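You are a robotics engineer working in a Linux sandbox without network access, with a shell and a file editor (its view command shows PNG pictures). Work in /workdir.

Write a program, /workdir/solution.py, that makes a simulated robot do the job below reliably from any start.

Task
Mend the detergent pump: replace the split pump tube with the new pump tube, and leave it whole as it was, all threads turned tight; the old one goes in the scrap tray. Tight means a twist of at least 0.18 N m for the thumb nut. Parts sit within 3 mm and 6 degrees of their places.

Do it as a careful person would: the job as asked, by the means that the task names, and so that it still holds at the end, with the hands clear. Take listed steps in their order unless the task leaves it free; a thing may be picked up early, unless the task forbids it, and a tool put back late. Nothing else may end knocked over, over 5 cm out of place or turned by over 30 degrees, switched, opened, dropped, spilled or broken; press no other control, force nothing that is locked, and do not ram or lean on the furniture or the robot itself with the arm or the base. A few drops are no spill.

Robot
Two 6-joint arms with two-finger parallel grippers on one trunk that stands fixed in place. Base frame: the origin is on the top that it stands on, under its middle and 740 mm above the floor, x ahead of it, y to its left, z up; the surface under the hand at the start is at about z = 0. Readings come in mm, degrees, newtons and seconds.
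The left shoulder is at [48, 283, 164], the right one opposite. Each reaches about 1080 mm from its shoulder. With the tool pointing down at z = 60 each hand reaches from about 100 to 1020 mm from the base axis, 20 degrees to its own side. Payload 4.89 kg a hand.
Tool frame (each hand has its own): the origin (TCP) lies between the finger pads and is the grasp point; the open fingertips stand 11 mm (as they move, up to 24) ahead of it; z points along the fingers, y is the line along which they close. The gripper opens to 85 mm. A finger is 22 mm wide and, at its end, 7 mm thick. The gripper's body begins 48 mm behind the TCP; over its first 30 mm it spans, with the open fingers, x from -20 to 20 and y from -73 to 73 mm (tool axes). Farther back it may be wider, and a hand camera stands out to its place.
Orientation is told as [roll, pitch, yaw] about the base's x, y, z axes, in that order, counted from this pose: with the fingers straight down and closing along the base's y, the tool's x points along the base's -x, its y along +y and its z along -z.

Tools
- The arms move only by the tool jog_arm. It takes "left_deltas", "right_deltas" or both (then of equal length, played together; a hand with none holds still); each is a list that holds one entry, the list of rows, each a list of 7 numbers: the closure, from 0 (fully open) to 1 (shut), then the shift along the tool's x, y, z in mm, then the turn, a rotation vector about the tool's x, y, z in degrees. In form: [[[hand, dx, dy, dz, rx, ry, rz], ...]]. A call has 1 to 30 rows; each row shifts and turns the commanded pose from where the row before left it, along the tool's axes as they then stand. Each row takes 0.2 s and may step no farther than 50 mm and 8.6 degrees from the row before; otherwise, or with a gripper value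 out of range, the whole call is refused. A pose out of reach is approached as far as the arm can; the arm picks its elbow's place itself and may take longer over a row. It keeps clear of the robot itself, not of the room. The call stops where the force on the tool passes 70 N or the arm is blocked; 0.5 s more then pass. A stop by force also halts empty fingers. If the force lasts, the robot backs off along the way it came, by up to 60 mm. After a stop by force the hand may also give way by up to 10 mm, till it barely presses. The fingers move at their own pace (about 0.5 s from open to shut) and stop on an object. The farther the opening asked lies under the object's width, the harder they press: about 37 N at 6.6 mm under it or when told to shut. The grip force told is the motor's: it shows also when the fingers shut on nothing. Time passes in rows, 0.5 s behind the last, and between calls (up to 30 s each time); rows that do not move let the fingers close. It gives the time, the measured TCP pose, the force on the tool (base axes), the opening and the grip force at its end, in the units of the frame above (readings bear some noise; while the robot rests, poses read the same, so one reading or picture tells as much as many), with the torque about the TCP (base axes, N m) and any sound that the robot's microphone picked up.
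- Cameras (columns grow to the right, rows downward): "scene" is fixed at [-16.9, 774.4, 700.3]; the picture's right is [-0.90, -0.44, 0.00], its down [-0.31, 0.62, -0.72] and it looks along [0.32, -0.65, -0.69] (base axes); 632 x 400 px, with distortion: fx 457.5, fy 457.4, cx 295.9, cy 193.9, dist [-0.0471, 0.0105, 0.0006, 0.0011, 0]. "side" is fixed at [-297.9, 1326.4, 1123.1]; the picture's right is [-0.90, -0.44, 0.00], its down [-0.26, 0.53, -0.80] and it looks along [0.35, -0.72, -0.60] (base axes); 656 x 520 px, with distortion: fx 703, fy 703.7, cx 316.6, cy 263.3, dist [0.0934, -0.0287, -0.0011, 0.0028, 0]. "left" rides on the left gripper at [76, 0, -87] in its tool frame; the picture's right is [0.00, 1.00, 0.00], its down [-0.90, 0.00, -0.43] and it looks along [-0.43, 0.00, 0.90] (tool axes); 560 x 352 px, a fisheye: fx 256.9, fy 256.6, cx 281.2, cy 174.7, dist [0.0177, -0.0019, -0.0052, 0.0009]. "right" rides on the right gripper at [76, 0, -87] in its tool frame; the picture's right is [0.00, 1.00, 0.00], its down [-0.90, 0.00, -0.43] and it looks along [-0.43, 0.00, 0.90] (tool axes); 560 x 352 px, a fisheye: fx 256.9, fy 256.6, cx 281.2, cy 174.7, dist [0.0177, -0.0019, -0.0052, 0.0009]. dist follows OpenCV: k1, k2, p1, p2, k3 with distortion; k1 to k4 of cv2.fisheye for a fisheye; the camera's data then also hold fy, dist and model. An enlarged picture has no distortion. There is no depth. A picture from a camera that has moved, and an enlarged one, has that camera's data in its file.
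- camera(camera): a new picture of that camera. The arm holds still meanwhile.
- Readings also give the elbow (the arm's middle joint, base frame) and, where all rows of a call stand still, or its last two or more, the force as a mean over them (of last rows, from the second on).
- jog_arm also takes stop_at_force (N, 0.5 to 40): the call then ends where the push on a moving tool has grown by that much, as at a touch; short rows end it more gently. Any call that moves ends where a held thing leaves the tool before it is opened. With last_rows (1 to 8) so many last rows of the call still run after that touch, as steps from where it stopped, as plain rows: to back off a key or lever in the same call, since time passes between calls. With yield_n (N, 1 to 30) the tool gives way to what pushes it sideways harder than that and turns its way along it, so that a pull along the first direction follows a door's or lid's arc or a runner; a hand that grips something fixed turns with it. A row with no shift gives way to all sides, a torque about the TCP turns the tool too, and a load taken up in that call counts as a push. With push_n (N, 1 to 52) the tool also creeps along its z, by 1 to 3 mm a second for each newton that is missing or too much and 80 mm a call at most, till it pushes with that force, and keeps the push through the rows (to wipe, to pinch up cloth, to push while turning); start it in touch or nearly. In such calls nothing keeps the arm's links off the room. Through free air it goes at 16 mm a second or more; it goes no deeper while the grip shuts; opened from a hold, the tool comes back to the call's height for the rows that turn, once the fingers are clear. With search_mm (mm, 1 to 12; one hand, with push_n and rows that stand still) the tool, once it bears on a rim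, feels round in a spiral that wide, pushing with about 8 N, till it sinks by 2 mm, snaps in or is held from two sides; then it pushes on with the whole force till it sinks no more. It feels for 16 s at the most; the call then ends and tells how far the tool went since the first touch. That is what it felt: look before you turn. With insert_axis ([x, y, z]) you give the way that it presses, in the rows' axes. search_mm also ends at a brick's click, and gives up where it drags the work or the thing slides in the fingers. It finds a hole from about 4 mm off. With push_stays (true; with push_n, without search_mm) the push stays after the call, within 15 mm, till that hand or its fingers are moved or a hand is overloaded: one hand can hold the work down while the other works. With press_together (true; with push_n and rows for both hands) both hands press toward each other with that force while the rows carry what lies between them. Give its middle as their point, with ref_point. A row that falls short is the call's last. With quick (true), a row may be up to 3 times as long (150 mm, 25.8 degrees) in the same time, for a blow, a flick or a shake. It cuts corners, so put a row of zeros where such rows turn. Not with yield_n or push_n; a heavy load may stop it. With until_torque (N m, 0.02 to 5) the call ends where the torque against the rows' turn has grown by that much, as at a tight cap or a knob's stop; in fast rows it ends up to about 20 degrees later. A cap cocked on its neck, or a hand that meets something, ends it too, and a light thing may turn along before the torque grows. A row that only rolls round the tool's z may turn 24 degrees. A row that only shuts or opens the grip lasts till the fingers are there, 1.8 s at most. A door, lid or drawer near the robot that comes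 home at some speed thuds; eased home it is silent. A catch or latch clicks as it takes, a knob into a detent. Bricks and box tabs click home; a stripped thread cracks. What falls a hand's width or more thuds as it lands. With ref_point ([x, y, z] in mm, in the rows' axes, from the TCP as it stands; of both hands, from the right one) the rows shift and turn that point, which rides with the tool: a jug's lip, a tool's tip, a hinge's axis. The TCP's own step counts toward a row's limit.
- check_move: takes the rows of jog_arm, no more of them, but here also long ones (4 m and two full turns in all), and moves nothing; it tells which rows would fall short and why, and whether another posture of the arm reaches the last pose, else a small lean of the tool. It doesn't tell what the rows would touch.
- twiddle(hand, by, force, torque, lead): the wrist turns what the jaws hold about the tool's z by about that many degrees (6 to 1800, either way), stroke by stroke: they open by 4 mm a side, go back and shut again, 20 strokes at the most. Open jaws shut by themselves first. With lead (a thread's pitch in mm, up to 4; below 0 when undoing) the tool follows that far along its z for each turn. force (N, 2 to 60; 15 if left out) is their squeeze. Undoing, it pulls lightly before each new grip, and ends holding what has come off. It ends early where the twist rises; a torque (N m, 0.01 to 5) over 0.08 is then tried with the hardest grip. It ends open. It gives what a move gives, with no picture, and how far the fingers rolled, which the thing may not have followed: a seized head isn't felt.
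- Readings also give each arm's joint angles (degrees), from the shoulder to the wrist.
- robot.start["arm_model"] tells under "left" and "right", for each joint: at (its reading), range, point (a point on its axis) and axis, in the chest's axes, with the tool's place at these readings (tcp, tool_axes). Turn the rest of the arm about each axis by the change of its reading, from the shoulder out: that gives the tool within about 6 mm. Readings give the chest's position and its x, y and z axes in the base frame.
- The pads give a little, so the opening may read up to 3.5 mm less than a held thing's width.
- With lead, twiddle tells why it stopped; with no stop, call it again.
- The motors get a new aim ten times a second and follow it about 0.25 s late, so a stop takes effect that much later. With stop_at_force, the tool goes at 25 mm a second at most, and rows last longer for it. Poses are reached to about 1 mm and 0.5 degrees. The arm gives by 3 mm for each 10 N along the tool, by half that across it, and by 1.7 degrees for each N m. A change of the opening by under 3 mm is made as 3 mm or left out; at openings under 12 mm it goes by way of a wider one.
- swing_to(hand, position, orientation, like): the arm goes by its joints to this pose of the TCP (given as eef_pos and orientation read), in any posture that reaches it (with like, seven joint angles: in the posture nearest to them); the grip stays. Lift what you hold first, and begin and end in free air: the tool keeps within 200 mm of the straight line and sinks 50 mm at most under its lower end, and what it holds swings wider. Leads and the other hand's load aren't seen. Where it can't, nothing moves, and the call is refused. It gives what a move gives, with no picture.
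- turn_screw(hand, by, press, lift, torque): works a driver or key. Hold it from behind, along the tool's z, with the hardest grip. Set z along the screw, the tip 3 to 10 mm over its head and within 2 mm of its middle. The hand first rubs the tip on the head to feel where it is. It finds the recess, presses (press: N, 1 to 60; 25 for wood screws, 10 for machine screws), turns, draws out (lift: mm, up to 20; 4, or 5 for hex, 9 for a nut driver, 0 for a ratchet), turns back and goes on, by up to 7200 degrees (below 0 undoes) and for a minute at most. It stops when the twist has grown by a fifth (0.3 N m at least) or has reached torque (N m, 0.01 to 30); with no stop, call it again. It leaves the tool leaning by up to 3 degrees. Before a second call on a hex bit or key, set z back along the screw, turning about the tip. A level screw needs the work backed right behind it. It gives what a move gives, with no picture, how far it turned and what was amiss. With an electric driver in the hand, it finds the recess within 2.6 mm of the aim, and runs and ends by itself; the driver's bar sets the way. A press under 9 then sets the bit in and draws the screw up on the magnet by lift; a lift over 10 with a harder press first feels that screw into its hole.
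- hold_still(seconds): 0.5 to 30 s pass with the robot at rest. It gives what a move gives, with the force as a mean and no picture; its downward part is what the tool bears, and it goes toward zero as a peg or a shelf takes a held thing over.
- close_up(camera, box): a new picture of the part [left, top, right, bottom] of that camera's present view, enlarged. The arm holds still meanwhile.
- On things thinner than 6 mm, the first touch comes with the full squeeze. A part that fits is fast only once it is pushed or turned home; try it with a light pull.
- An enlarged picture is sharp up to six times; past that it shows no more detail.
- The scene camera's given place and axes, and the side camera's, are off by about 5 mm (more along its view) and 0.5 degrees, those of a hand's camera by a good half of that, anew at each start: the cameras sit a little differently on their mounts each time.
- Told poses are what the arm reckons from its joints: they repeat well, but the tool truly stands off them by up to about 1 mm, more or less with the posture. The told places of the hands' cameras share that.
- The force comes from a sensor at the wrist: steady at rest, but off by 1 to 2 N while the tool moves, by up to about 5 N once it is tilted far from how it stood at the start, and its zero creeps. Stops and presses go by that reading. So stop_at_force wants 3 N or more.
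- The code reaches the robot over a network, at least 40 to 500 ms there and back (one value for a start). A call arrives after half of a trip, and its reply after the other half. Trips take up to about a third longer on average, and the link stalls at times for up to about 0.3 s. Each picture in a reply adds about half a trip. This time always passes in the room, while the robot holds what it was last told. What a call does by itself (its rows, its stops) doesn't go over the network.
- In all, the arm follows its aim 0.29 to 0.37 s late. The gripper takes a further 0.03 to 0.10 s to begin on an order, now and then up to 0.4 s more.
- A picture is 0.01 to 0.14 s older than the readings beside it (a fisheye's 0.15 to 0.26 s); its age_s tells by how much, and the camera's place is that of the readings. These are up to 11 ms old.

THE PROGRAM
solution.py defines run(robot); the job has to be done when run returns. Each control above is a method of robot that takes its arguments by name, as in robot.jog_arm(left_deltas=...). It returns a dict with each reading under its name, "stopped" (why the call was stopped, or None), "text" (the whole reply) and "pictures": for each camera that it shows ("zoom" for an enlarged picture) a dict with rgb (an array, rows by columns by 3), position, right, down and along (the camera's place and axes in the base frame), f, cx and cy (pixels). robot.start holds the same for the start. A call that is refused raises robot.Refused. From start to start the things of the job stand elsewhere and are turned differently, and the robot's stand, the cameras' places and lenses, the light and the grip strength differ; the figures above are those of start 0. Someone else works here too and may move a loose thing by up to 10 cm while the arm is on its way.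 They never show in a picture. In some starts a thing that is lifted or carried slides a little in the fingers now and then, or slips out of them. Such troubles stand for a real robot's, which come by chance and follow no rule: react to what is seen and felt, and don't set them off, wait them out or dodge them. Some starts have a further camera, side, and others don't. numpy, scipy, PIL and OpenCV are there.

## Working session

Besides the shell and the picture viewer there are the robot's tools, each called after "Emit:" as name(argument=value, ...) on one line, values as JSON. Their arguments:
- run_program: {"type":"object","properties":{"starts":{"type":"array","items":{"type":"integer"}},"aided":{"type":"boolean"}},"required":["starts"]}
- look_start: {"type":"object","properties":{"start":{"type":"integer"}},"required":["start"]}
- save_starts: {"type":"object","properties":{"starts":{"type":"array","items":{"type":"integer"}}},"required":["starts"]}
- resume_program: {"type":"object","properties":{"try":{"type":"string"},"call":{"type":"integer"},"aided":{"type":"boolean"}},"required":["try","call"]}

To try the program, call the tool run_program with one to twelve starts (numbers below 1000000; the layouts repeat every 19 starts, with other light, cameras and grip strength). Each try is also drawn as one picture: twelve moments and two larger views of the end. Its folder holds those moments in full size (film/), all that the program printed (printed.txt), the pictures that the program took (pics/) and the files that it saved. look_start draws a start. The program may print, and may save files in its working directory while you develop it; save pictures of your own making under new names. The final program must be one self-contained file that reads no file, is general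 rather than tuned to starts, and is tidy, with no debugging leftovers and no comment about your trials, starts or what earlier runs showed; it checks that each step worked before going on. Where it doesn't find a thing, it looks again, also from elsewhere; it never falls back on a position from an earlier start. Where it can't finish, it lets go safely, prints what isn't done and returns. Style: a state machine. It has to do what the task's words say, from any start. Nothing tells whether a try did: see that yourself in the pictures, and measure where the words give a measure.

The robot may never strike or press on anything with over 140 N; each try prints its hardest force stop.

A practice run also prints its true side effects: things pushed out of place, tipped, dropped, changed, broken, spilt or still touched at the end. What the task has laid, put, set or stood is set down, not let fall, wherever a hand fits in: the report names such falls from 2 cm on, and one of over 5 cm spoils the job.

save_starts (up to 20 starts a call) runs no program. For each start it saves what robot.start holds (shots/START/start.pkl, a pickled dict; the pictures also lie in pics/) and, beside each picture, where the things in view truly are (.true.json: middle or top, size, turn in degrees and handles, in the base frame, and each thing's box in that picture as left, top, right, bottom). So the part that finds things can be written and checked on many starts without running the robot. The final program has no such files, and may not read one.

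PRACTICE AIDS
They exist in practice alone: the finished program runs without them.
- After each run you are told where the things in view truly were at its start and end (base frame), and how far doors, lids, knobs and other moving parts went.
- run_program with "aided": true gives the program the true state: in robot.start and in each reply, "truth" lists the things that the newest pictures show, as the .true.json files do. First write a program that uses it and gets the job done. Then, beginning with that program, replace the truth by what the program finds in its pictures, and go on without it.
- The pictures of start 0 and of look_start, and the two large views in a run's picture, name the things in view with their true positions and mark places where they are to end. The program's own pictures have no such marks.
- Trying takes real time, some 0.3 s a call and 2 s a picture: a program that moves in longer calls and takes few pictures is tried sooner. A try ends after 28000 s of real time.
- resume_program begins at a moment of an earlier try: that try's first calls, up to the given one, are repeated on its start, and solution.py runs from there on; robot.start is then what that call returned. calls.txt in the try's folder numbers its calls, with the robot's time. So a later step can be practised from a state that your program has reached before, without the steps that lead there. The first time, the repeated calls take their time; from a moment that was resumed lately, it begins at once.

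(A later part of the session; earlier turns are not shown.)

View /workdir/v/scenes0.png

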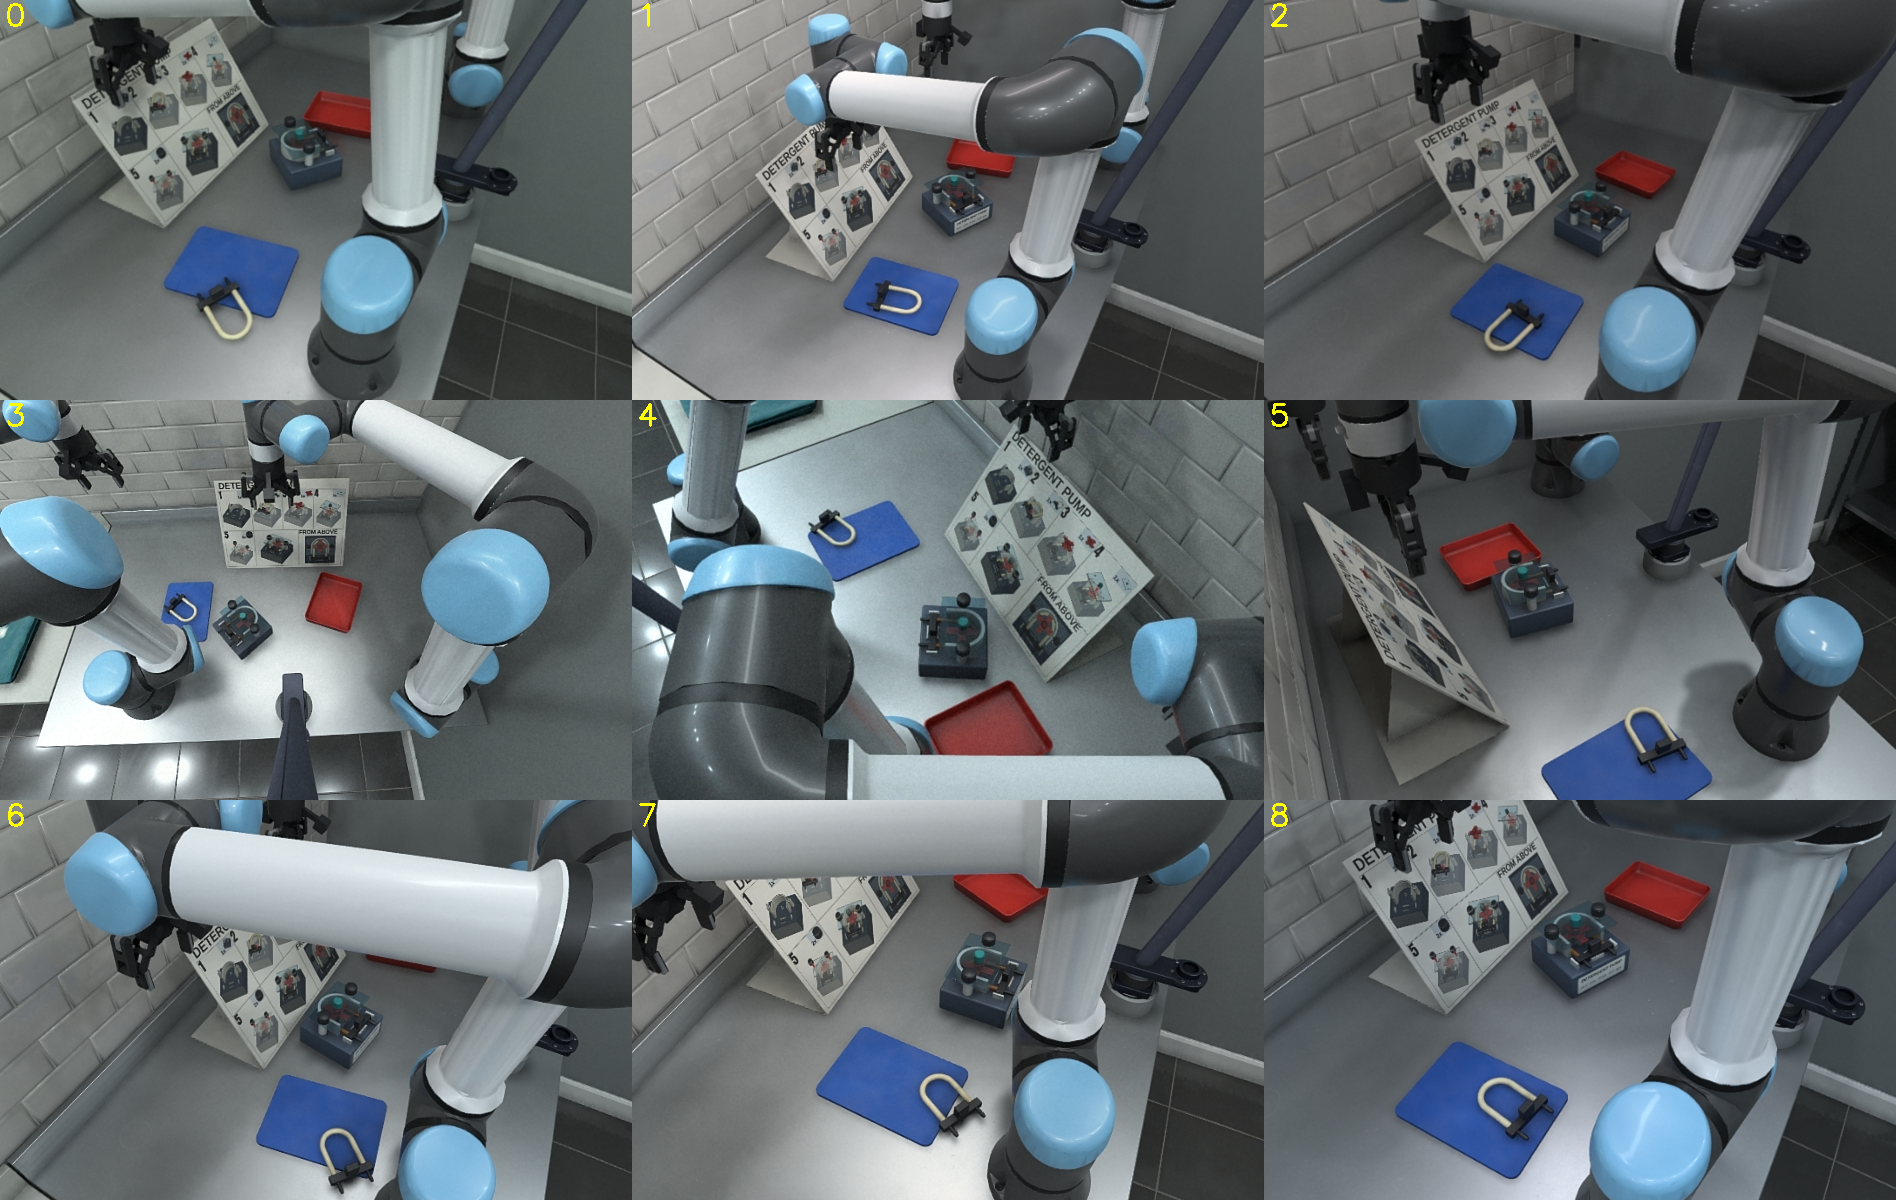

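View /workdir/v/scenes1.png

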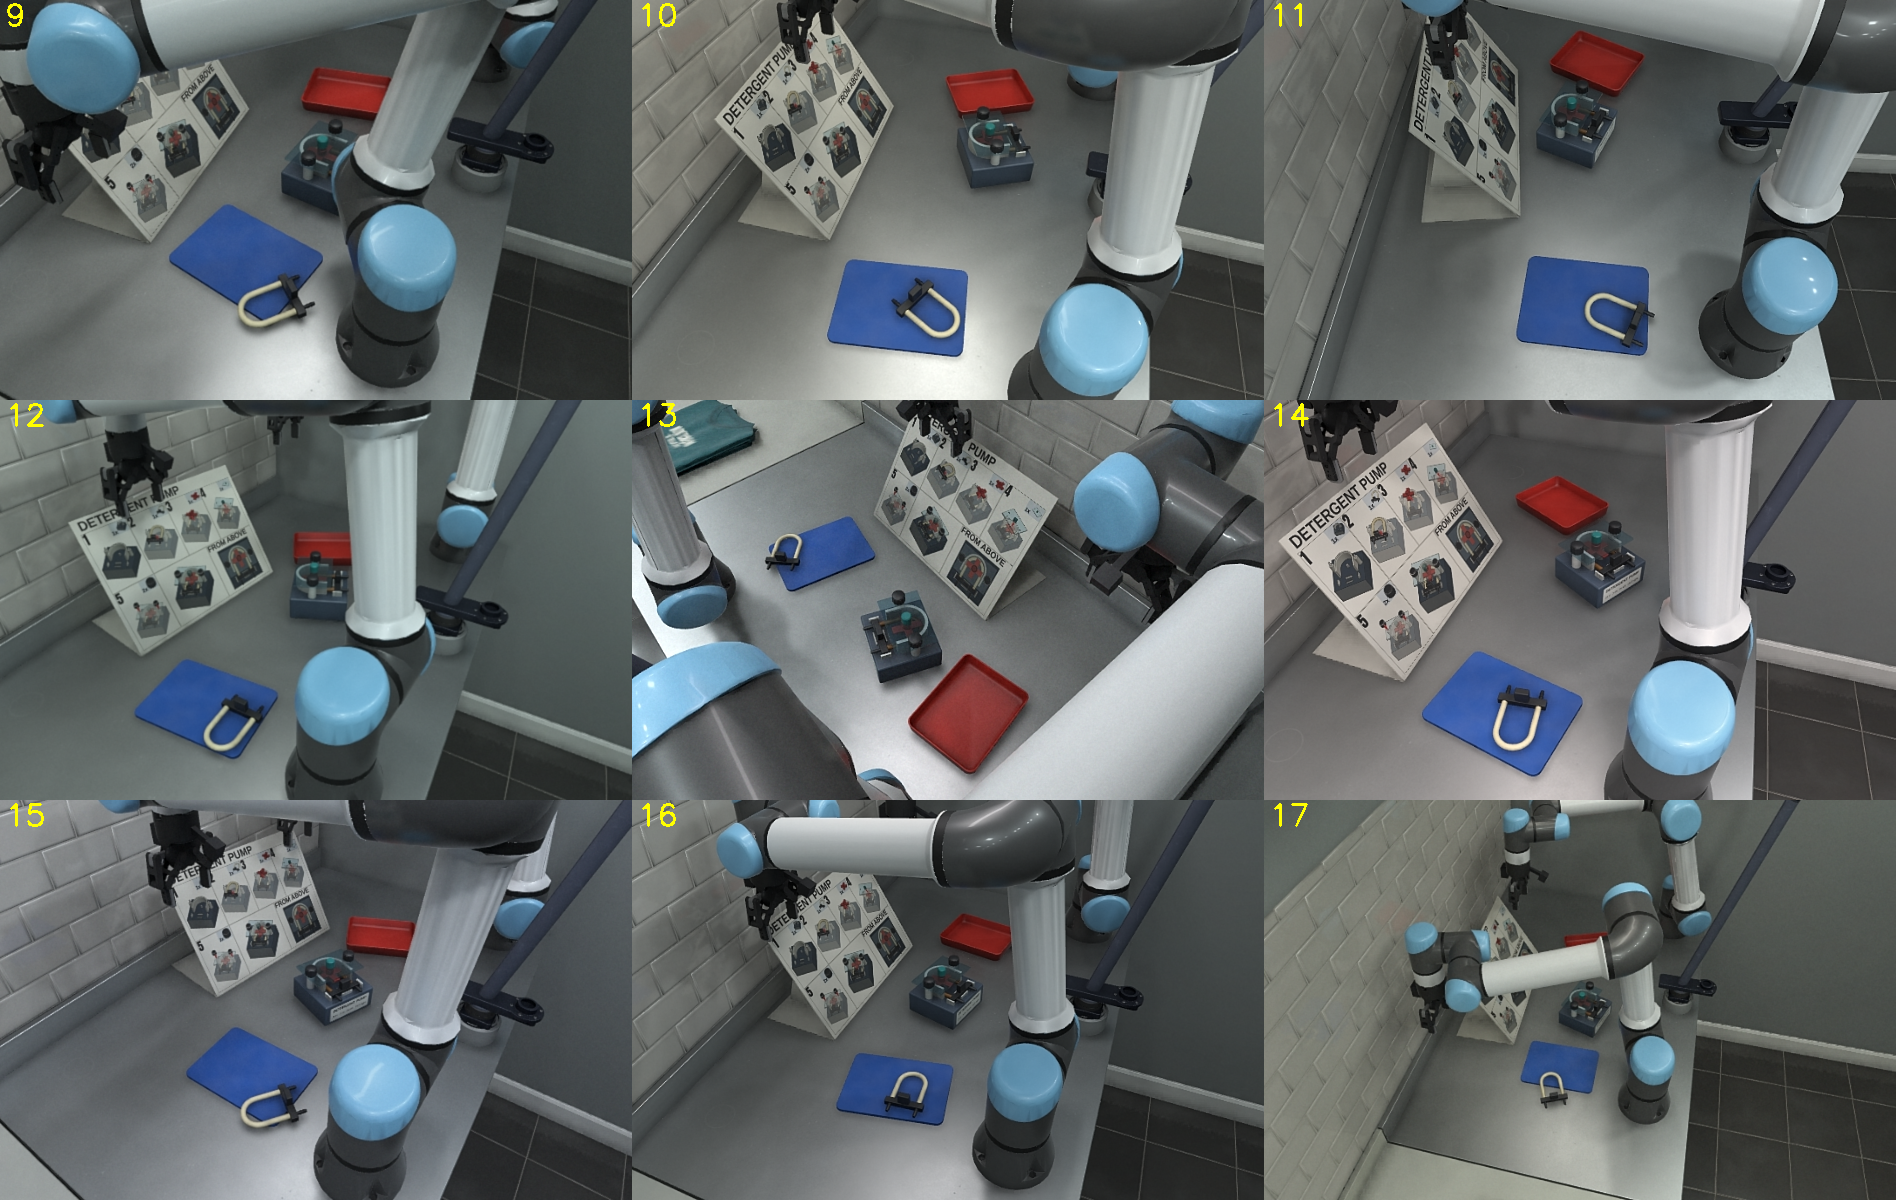

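```bash
cd /workdir && cat > lib0.py <<'E'
import numpy as np, pickle, cv2, math
from scipy.spatial.transform import Rotation as Rot
R0=np.diag([-1.,1.,-1.])
def ori(o): return Rot.from_euler('xyz',o,degrees=True).as_matrix()@R0
def Rz(a): return Rot.from_euler('z',a,degrees=True).as_matrix()
def down(yaw,pitch=0,roll=0): return ori([roll,pitch,yaw])
class Arm:
    def __init__(s,robot,side,st):
        s.r=robot; s.side=side; s.st=st; s.g=1-st['last'][side+'_grip_width']/85.
        s.g=float(np.clip(s.g,0,1))
        if st['last'][side+'_grip_force']>5: s.g=1.
    def rd(s,k): return s.st['last'][s.side+'_'+k]
    @property
    def p(s): return np.array(s.rd('eef_pos'))
    @property
    def R(s): return ori(s.rd('orientation'))
    def jog(s,rows,**kw):
        r=s.r.jog_arm(**{s.side+'_deltas':[[[float(x) for x in row] for row in rows]]},**kw)
        s.st['last']=r
        s.show(r)
        return r
    def show(s,r):
        print('t',r['time'],s.side,s.rd('eef_pos'),s.rd('orientation'),'F',s.rd('wrist_force'),'M',s.rd('moment'),'w',s.rd('grip_width'),s.rd('grip_force'),'J',s.rd('joint angles'),'STOP' if r['stopped'] else '',r['stopped'] or '', {k:v for k,v in r.items() if not k.startswith(('left_','right_','chest','text','pictures','time','stopped','truth'))})
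    def goto(s,p,R=None,g=None,step=40,turn=8,**kw):
        if g is not None: s.g=g
        Rc=s.R; R=Rc if R is None else R
        d=np.array(p,float)-s.p
        rv=Rot.from_matrix(Rc.T@R).as_rotvec(degrees=True)
        n=max(1,math.ceil(np.linalg.norm(d)/step),math.ceil(np.linalg.norm(rv)/turn))
        rows=[]
        for i in range(n):
            rows.append([s.g,*(Rc.T@d/n),*(rv/n)])
            Rc=Rc@Rot.from_rotvec(rv/n,degrees=True).as_matrix()
        for i in range(0,n,30):
            r=s.jog(rows[i:i+30],**kw)
            if r['stopped']: break
        return r
    def grip(s,w):
        s.g=float(np.clip(1-w/85.,0,1))
        return s.jog([[s.g,0,0,0,0,0,0]])
    def call(s,name,**kw):
        r=getattr(s.r,name)(**kw); s.st['last']=r; s.show(r); print(r['text']); return r
def save(name,pic):
    pickle.dump(pic,open(name+'.pkl','wb'))
    cv2.imwrite(name+'.png',pic['rgb'][:,:,::-1])
def project(pic,P):
    P=np.atleast_2d(P)-pic['position']
    x,y,z=P@pic['right'],P@pic['down'],P@pic['along']
    m=pic.get('model'); fy=pic.get('fy',pic['f'])
    if m=='fisheye':
        r=np.hypot(x,y); th=np.arctan2(r,z); k=pic['dist']
        td=th*(1+k[0]*th**2+k[1]*th**4+k[2]*th**6+k[3]*th**8)
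        a,b=x*td/np.maximum(r,1e-9),y*td/np.maximum(r,1e-9)
    else:
        a,b=x/z,y/z
        if m=='radial':
            k1,k2,p1,p2,k3=pic['dist']; r2=a*a+b*b; g=1+k1*r2+k2*r2**2+k3*r2**3
            a,b=a*g+2*p1*a*b+p2*(r2+2*a*a),b*g+p1*(r2+2*b*b)+2*p2*a*b
    return np.stack([pic['cx']+pic['f']*a,pic['cy']+fy*b],-1)
def thing(r,name):
    t=r['truth']; t=t['things'] if isinstance(t,dict) else t
    return [x for x in t if x['name']==name]
CAM=np.array([76.,0,-87]); AL=np.array([-0.431,0,0.902])
def view(arm,target,dist,yaw,pitch):
    R=down(yaw,pitch)
    p=np.array(target,float)-R@(CAM+AL*dist)
    return arm.goto(p,R)
E
cat > e1.py <<'E'
def run(robot):
    st={'last':robot.start}
    L=Arm(robot,'left',st); Rr=Arm(robot,'right',st)
    print(robot.start['truth'])
    L.goto(L.p+[-60,0,70])
    r=L.goto([400,200,340])
    print(r['text'], list(r['pictures']))
    Rr.goto([400,-400,350])
    view(L,[590,114,133],330,0,-25)
    p=robot.camera(camera='left'); print(p['text']); save('leaf',p['pictures']['left'])
    for i,b in enumerate([[100,40,290,180],[270,40,460,180],[100,150,290,290],[270,150,460,290]]):
        z=robot.close_up(camera='left',box=b); save(f'leaf{i}',z['pictures']['zoom'])
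    print(z['text'],{k:(v if k!='rgb' else v.shape) for k,v in z['pictures']['zoom'].items()})
    L.goto([330,100,330],down(0))
    c=[334,22,80]
    for i,(yaw,pitch,d) in enumerate([(50,25.5,220),(50,0,220),(50,-25,220),(-40,-25,220),(-40,0,220)]):
        view(L,c,d,yaw,pitch)
        save(f'p{i}',robot.camera(camera='left')['pictures']['left'])
        z=robot.close_up(camera='left',box=[170,75,390,275]); save(f'pz{i}',z['pictures']['zoom'])
    L.goto([330,100,300],down(0))
    c=[286,444,22]
    for i,(yaw,pitch,d) in enumerate([(-31,25.5,220),(-31,-20,220),(59,-25,220)]):
        view(L,c,d,yaw,pitch)
        z=robot.close_up(camera='left',box=[190,95,370,255]); save(f'tz{i}',z['pictures']['zoom'])
E
cat lib0.py e1.py > solution.py
```

```text
(no output)
```

Emit:
run_program(starts=[0], aided=true)

```text
start 0: the program ran to its end; ended at 34 s after 32 calls; force stops 0; side effects: none; picture: runs/002_start0/film.png
truly, at the start (base frame, mm): pump body middle [334.0, 22.0, 53.0], turned -40.0 degrees; new pump tube middle [286.0, 444.0, 22.0], turned 59.0 degrees; pump rotor middle [344.0, 34.0, 73.0], turned -40.0 degrees; pump cover middle [344.0, 34.0, 100.0], turned -40.0 degrees; thumb nut middle [304.0, 67.0, 103.0], turned -40.0 degrees; thumb nut middle [384.0, 0.0, 103.0], turned -40.0 degrees; split pump tube middle [329.0, 16.0, 74.0], turned -40.0 degrees; scrap top [326.0, -208.0, 4.0], turned -83.0 degrees; pump leaflet middle [599.0, 114.0, 133.0], turned -92.0 degrees; scrap tray middle [326.0, -208.0, 15.0], turned -83.0 degrees; spares board middle [329.0, 355.0, 4.0], turned -82.0 degrees
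truly, at the end (base frame, mm): pump body middle [334.0, 22.0, 53.0], turned -40.0 degrees; new pump tube middle [286.0, 444.0, 22.0], turned 59.0 degrees; pump rotor middle [344.0, 34.0, 73.0], turned -40.0 degrees; pump cover middle [344.0, 34.0, 100.0], turned -40.0 degrees; thumb nut middle [304.0, 67.0, 103.0], turned -40.0 degrees; thumb nut middle [384.0, 0.0, 103.0], turned -40.0 degrees; split pump tube middle [329.0, 16.0, 74.0], turned -40.0 degrees; scrap top [326.0, -208.0, 4.0], turned -83.0 degrees; spares board middle [329.0, 355.0, 4.0], turned -82.0 degrees; scrap tray middle [326.0, -208.0, 15.0], turned -83.0 degrees
 [200.0, -140.0], 'stops so far': 1}
t 13.8 left [353.0, 45.3, 187.9] [0.6, 25.5, 50.1] F [-0.2, -1.1, -0.2] M [0.13, -0.07, -0.01] w 85.1 0.1 J [22.7, -0.7, 0.0, 116.0, 106.7, 65.9, 70.8]   {"left joints allow a turn about the tool's z of": [240.0, -100.0], 'stops so far': 1}
t 16.2 left [322.2, 7.4, 191.7] [-0.5, 0.1, 50.1] F [-0.2, 0.4, 0.3] M [-0.05, -0.02, 0.0] w 85.1 0.0 J [41.6, 1.1, 0.0, 112.3, 113.9, 89.9, 91.7]   {"left joints allow a turn about the tool's z of": [260.0, -80.0], 'stops so far': 1}
t 18.6 left [292.5, -27.3, 172.9] [0.3, -25.0, 49.7] F [0.8, 2.5, 1.0] M [-0.36, 0.16, -0.1] w 85.1 0.1 J [58.3, 11.5, 0.0, 104.7, 107.7, 113.6, 109.8]   {"left joints allow a turn about the tool's z of": [280.0, -60.0], 'stops so far': 1}
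t 22.5 left [285.1, 63.6, 173.0] [0.0, -25.2, -39.8] F [-0.3, -0.7, 1.0] M [0.12, -0.02, 0.05] w 85.1 0.0 J [39.0, -15.9, 0.0, 140.6, 150.0, 89.7, -0.8]   {"left joints allow a turn about the tool's z of": [170.0, -170.0], 'stops so far': 1}
t 24.9 left [319.2, 34.7, 191.0] [-0.1, 0.2, -39.9] F [-0.4, 0.1, 0.2] M [-0.02, -0.07, -0.01] w 85.1 0.0 J [39.3, -1.9, 0.0, 115.3, 113.1, 89.9, -0.6]   {"left joints allow a turn about the tool's z of": [170.0, -170.0], 'stops so far': 1}
t 27.5 left [329.8, 100.1, 300.0] [-0.2, 0.0, 0.1] F [-0.1, 0.3, -0.2] M [-0.03, -0.02, -0.01] w 85.1 0.0 J [31.1, -12.8, 0.0, 108.2, 95.5, 89.9, 31.2]   {"left joints allow a turn about the tool's z of": [200.0, -140.0], 'stops so far': 1}
t 30.4 left [314.5, 428.3, 131.9] [-0.1, 25.6, -31.0] F [1.2, 1.0, -0.3] M [-0.08, 0.16, 0.09] w 85.1 0.2 J [-15.2, -16.0, 0.0, 135.1, 100.7, 108.1, -43.3]   {"left joints allow a turn about the tool's z of": [130.0, -210.0], 'stops so far': 1}
t 32.4 left [272.1, 453.1, 125.0] [0.2, -0.2, -31.3] F [0.5, 0.0, 0.4] M [0.01, 0.06, -0.01] w 85.1 0.0 J [-47.9, -48.4, 0.0, 150.1, 101.9, 89.8, -79.2]   {'left hand out of reach, approached as far as the arm can': "row 4 (row 4: the arm would meet the robot's body; short by 9.0 mm and 5.0 degrees)", "left joints allow a turn about the tool's z of": [90.0, -250.0], 'stops so far': 1}
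t 33.9 left [271.2, 452.2, 125.1] [0.7, -0.5, -29.4] F [0.4, 0.3, -0.1] M [-0.04, 0.04, -0.02] w 85.1 0.1 J [-47.9, -49.4, 0.0, 150.4, 101.8, 89.7, -77.3]   {'left hand out of reach, approached as far as the arm can': "row 1 (row 1: the arm would meet the robot's body; short by 4.0 mm and 6.0 degrees)", "left joints allow a turn about the tool's z of": [10.0, -150.0], 'stops so far': 1}
```

```bash
cd /workdir && ls runs/002_start0 runs/002_start0/pics; cat runs/002_start0/printed.txt | cut -c1-1500 | head -80; cat runs/002_start0/calls.txt | cut -c1-200 | head
```

```text
runs/002_start0:
calls.txt
film
film.png
leaf.pkl
leaf.png
leaf0.pkl
leaf0.png
leaf1.pkl
leaf1.png
leaf2.pkl
leaf2.png
leaf3.pkl
leaf3.png
p0.pkl
p0.png
p1.pkl
p1.png
p2.pkl
p2.png
p3.pkl
p3.png
p4.pkl
p4.png
pics
printed.txt
pz0.pkl
pz0.png
pz1.pkl
pz1.png
pz2.pkl
pz2.png
pz3.pkl
pz3.png
pz4.pkl
pz4.png
solution.py
tz0.pkl
tz0.png
tz1.pkl
tz1.png
tz2.pkl
tz2.png

runs/002_start0/pics:
000_left.json
000_left.png
000_right.json
000_right.png
000_scene.json
000_scene.png
000_side.json
000_side.png
006_left.json
006_left.png
007_zoom.json
007_zoom.png
008_zoom.json
008_zoom.png
009_zoom.json
009_zoom.png
010_zoom.json
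010_zoom.png
014_left.json
014_left.png
015_zoom.json
015_zoom.png
017_left.json
017_left.png
019_zoom.json
019_zoom.png
021_left.json
021_left.png
022_zoom.json
022_zoom.png
025_left.json
025_left.png
026_zoom.json
026_zoom.png
028_left.json
028_left.png
029_zoom.json
029_zoom.png
033_zoom.json
033_zoom.png
035_zoom.json
035_zoom.png
037_zoom.json
037_zoom.png
[{'name': 'pump body', 'centre': [334.0, 22.0, 53.0], 'size': [134.0, 130.0, 105.0], 'yaw': -40.0, 'tilt': 0, 'foot_top_z': [0.0, 105.0]}, {'name': 'new pump tube', 'centre': [286.0, 444.0, 22.0], 'size': [80.0, 116.0, 35.0], 'yaw': 59.0, 'tilt': 8, 'foot_top_z': [-5.0, 50.0]}, {'name': 'pump rotor', 'centre': [344.0, 34.0, 73.0], 'size': [60.0, 60.0, 29.0], 'yaw': -40.0, 'tilt': 0, 'foot_top_z': [58.0, 87.0]}, {'name': 'pump cover', 'centre': [344.0, 34.0, 100.0], 'size': [128.0, 84.0, 22.0], 'yaw': -40.0, 'tilt': 0, 'foot_top_z': [89.0, 111.0]}, {'name': 'thumb nut', 'centre': [304.0, 67.0, 103.0], 'size': [27.0, 26.0, 18.0], 'yaw': -40.0, 'tilt': 0, 'foot_top_z': [94.0, 112.0]}, {'name': 'thumb nut', 'centre': [384.0, 0.0, 103.0], 'size': [27.0, 26.0, 18.0], 'yaw': -40.0, 'tilt': 0, 'foot_top_z': [94.0, 112.0]}, {'name': 'split pump tube', 'centre': [329.0, 16.0, 74.0], 'size': [80.0, 116.0, 35.0], 'yaw': -40.0, 'tilt': 1, 'foot_top_z': [56.0, 92.0]}, {'name': 'scrap', 'top': [326.0, -208.0, 4.0], 'size': [138.0, 178.0], 'yaw': -83.0}, {'name': 'pump leaflet', 'centre': [599.0, 114.0, 133.0], 'size': [420.0, 193.0, 265.0], 'yaw': -92.0, 'tilt': 0, 'foot_top_z': [0.0, 265.0]}, {'name': 'scrap tray', 'centre': [326.0, -208.0, 15.0], 'size': [150.0, 190.0, 30.0], 'yaw': -83.0, 'tilt': 0, 'foot_top_z': [0.0, 30.0]}, {'name': 'spares board', 'centre': [329.0, 355.0, 4.0], 'size': [160.0, 220.0, 8.0], 'yaw': -82.0, 'tilt':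 0, 'foot_top_z': [0.0, 8.0]}]
t 1.4 left [525.8, 239.6, 334.8] [0.0, -0.1, 0.0] F [0.8, 0.5, 0.0] M [-0.05, 0.09, -0.01] w 85.1 0.1 J [5.6, -1.5, 0.0, 93.3, 91.9, 90.0, 5.6]   {"left joints allow a turn about the tool's z of": [180.0, -170.0]}
t 3.0 left [400.2, 199.9, 339.6] [0.0, -0.2, 0.0] F [0.2, 0.1, -0.1] M [-0.01, 0.03, 0.0] w 85.1 0.0 J [13.6, -15.0, 0.0, 104.0, 89.2, 90.1, 13.7]   {"left joints allow a turn about the tool's z of": [180.0, -160.0]}
time: 3.0
left_eef_pos: [400.2, 199.9, 339.6]
left_orientation: [0.0, -0.2, 0.0]
left_wrist_force: [0.2, 0.1, -0.1]
left_moment: [-0.01, 0.03, 0.0]
left_grip_width: 85.1
left_grip_force: 0.0
left_joint angles: [13.6, -15.0, 0.0, 104.0, 89.2, 90.1, 13.7]
left_elbow: [-49.0, 439.0, 574.1]
right_eef_pos: [528.3, -188.9, 322.2]
right_orientation: [0.0, 0.1, 0.0]
right_wrist_force: [0.0, 0.0, 0.2]
right_moment: [0.0, 0.01, -0.01]
right_grip_width: 85.1
right_grip_force: 0.1
right_joint angles: [11.4, 1.8, 0.0, 91.8, 93.5, 89.9, 11.4]
right_elbow: [72.0, -410.0, 589.1]
left joints allow a turn about the tool's z of: [180.0, -160.0]
chest position: [-0.1, 0.0, 163.8]
chest axes: [[1.0, 0.0, 0.0], [0.0, 1.0, 0.0], [0.0, 0.0, 1.0]] []
t 6.2 right [403.8, -379.6, 348.3] [0.3, -0.3, 0.2] F [0.0, -0.5, 0.1] M [0.08, 0.01, 0.0] w 85.1 0.1 J [-16.3, -23.9, 0.0, 108.4, 84.7, 89.6, -16.6] STOP stopped in row 7 (right hand): the arm was blocked (forearm on something outside); the commanded pose is now the measured one {"right joints allow a turn about the tool's z of": [190.0, -150.0], 'the right forearm leant on something, up to 33 N': '', 'stops so far': 1}
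t 7.8 left [440.7, 113.9, 297.2] [-0.1, -24.7, 0.3] F [0.0, 0.9, 0.7] M [-0.13, 0.05, -0.07] w 85.1 0.0 J [28.7, -10.7, 0.0, 115.7, 127.0, 101.6, 26.8]   {"left joints allow a turn about the tool's z of": [200.0, -140.0], 'stops so far': 1}
taken
2.30 times; it has an f, cx and cy of its own {'position': array([335.6, 113.2, 343.5]), 'right': array([-0.0023,  1.    , -0.0036]), 'down': array([0.6391, 0.0043, 0.7691]), 'along': array([ 7.691e-01, -6.000e-04, -6.391e-01]), 'f': 590.7, 'cx': 27.4, 'cy': 141.9, 'age_s': 0.209, 'rgb': (560, 560, 3)}
t 11.3 left [329.9, 100.6, 329.1] [0.0, -0.6, -0.2] F [0.7, 0.2, 0.2] M [-0.04, 0.09, 0.0] w 85.1 0.1 J [31.3, -13.2, 0.0, 104.4, 91.6, 90.3, 31.1]   {"left joints allow a turn about the tool's z of": [200.0, -140.0], 'stops so far': 1}
t 13.8 left [353.0, 45.3, 187.9] [0.6, 25.5, 50.1] F [-0.2, -1.1, -0.2] M [0.13, -0.07, -0.01] w 85.1 0.1 J [22.7, -0.7, 0.0, 116.0, 106.7, 65.9, 70.8]   {"left joints allow a turn about the tool's z of": [240.0, -100.0], 'stops so far': 1}
t 16.2 left [322.2, 7.4, 191.7] [-0.5, 0.1, 50.1] F [-0.2, 0.4, 0.3] M [-0.05, -0.02, 0.0] w 85.1 0.0 J [41.6, 1.1, 0.0, 112.3, 113.9, 89.9, 91.7]   {"left joints allow a turn about the tool's z of": [260.0, -80.0], 'stops so far': 1}
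t 18.6 left [292.5, -27.3, 172.9] [0.3, -25.0, 49.7] F [0.8, 2.5, 1.0] M [-0.36, 0.16, -0.1] w 85.1 0.1 J [58.3, 11.5, 0.0, 104.7, 107.7, 113.6, 109.8]   {"left joints allow a turn about the tool's z of": [280.0, -60.0], 'stops so far': 1}
t 22.5 left [285.1, 63.6, 173.0] [0.0, -25.2, -39.8] F [-0.3, -0.7, 1.0] M [0.12, -0.02, 0.05] w 85.1 0.0 J [39.0, -15.9, 0.0, 140.6, 150.0, 89.7, -0.8]   {"left joints allow a turn about the tool's z of": [170.0, -170.0], 'stops so far': 1}
t 24.9 left [319.2, 34.7, 191.0] [-0.1, 0.2, -39.9] F [-0.4, 0.1, 0.2] M [-0.02, -0.07, -0.01] w 85.1 0.0 J [39.3, -1.9, 0.0, 115.3, 113.1, 89.9, -0.6]   {"left joints allow a turn about the tool's z of": [170.0, -170.0], 'stops so far': 1}
t 27.5 left [329.8, 100.1, 300.0] [-0.2, 0.0, 0.1] F [-0.1, 0.3, -0.2] M [-0.03, -0.02, -0.01] w 85.1 0.0 J [31.1, -12.8, 0.0, 108.2, 95.5, 89.9, 31.2]   {"left joints allow a turn about the tool's z of": [200.0, -140.0], 'stops so far': 1}
t 30.4 left [314.5, 428.3, 131.9] [-0.1, 25.6, -31.0] F [1.2, 1.0, -0.3] M [-0.08, 0.16, 0.09] w 85.1 0.2 J [-15.2, -16.0, 0.0, 135.1, 100.7, 108.1, -43.3]   {"left joints allow a turn about the tool's z of": [130.0, -210.0], 'stops so far': 1}
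t 32.4 left [272.1, 453.1, 125.0] [0.2, -0.2, -31.3] F [0.5, 0.0, 0.4] M [0.01, 0.06, -0.01] w 85.1 0.0 J [-47.9, -48.4, 0.0, 150.1, 101.9, 89.8, -79.2]   {'left hand out of reach, approached as far as the arm can': "row 4 (row 4: the arm would meet the robot's body; short by 9.0 mm and 5.0 degrees)", "left joints allow a turn about the tool's z of": [90.0, -250.0], 'stops so far': 1}
t 33.9 left [271.2, 452.2, 125.1] [0.7, -0.5, -29.4] F [0.4, 0.3, -0.1] M [-0.04, 0.04, -0.02] w 85.1 0.1 J [-47.9, -49.4, 0.0, 150.4, 101.8, 89.7, -77.3]   {'left hand out of reach, approached as far as the arm can': "row 1 (row 1: the arm would meet the robot's body; short by 4.0 mm and 6.0 degrees)", "left joints allow a turn about the tool's z of": [10.0, -150.0], 'stops so far': 1}
1 1.4 s jog_arm
2 3.0 s jog_arm
3 6.2 s jog_arm
4 7.8 s jog_arm
5 8.1 s camera
6 8.4 s close_up
7 8.8 s close_up
8 9.2 s close_up
9 9.6 s close_up
10 11.3 s jog_arm
```

View /workdir/runs/002_start0/film.png

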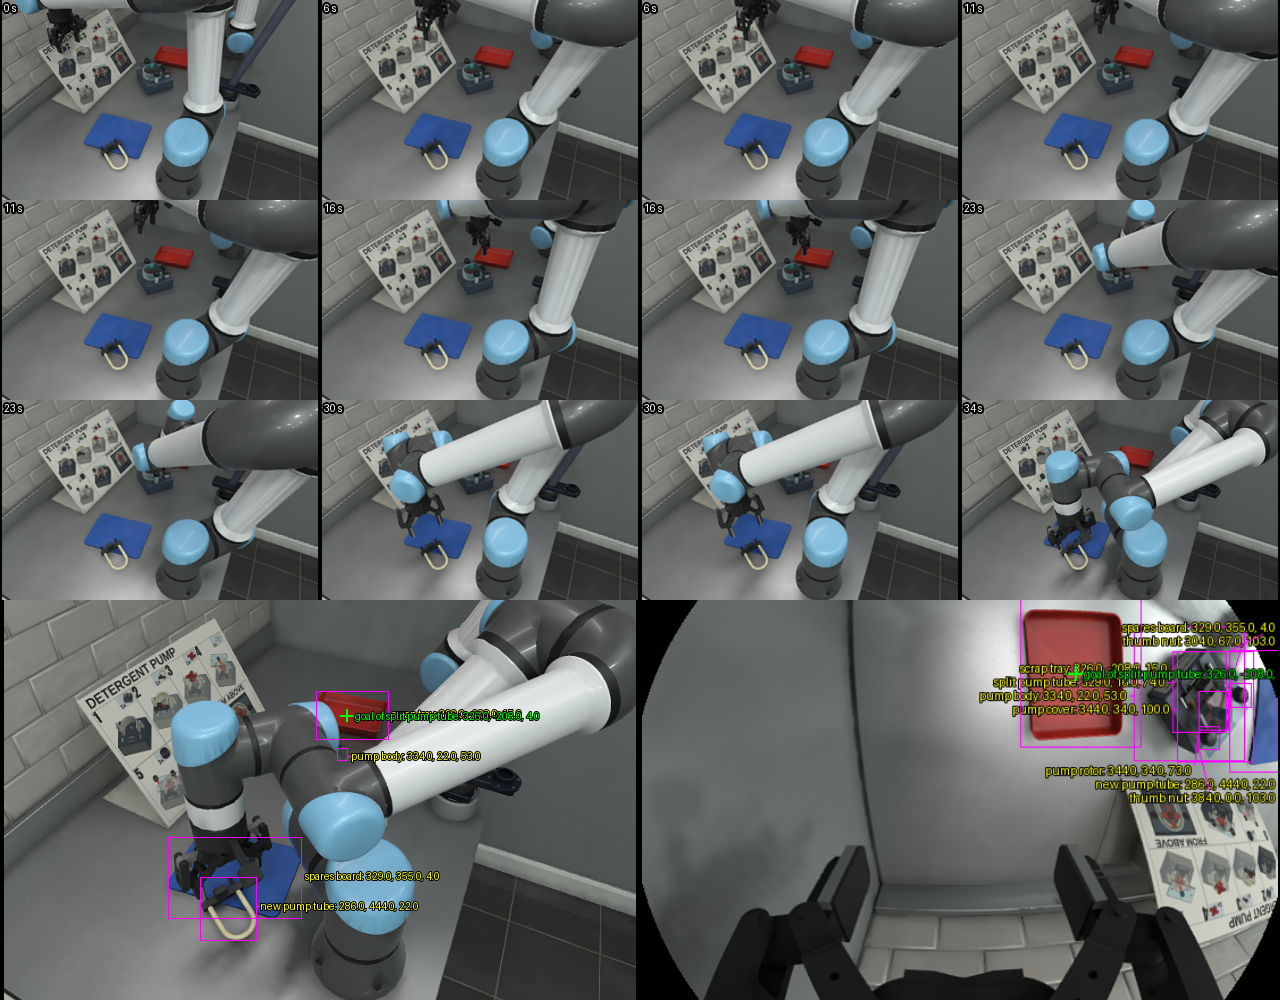

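```bash
cd /workdir && cat > mont.py <<'E'
import sys,cv2,numpy as np
def mont(out,files,cols=3,rot=False,scale=1.0,gamma=1.0):
    ims=[cv2.imread(f) if isinstance(f,str) else f for f in files]
    if rot: ims=[cv2.rotate(i,cv2.ROTATE_180) for i in ims]
    ims=[cv2.resize(i,None,fx=scale,fy=scale,interpolation=cv2.INTER_CUBIC if scale>1 else cv2.INTER_AREA) for i in ims]
    h=max(i.shape[0] for i in ims); w=max(i.shape[1] for i in ims)
    rows=(len(ims)+cols-1)//cols
    M=np.zeros((rows*h,cols*w,3),np.uint8)
    for k,i in enumerate(ims):
        M[k//cols*h:k//cols*h+i.shape[0],k%cols*w:k%cols*w+i.shape[1]]=i
    if gamma!=1: M=(255*(M/255.)**gamma).astype(np.uint8)
    cv2.imwrite(out,M)
if __name__=='__main__':
    import argparse
    a=argparse.ArgumentParser(); a.add_argument('out'); a.add_argument('f',nargs='+'); a.add_argument('-c',type=int,default=3); a.add_argument('-r',action='store_true'); a.add_argument('-s',type=float,default=1); a.add_argument('-g',type=float,default=1)
    a=a.parse_args(); mont(a.out,a.f,a.c,a.r,a.s,a.g)
E
R=runs/002_start0; python3 mont.py v/a.png $R/leaf3.png $R/leaf2.png $R/leaf1.png $R/leaf0.png -c 2 -r -s 1.4; python3 mont.py v/b.png $R/pz?.png $R/p1.png -c 3 -s 1.15 -g 0.7; python3 mont.py v/c.png $R/tz?.png -g 0.7
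```

```text
(no output)
```

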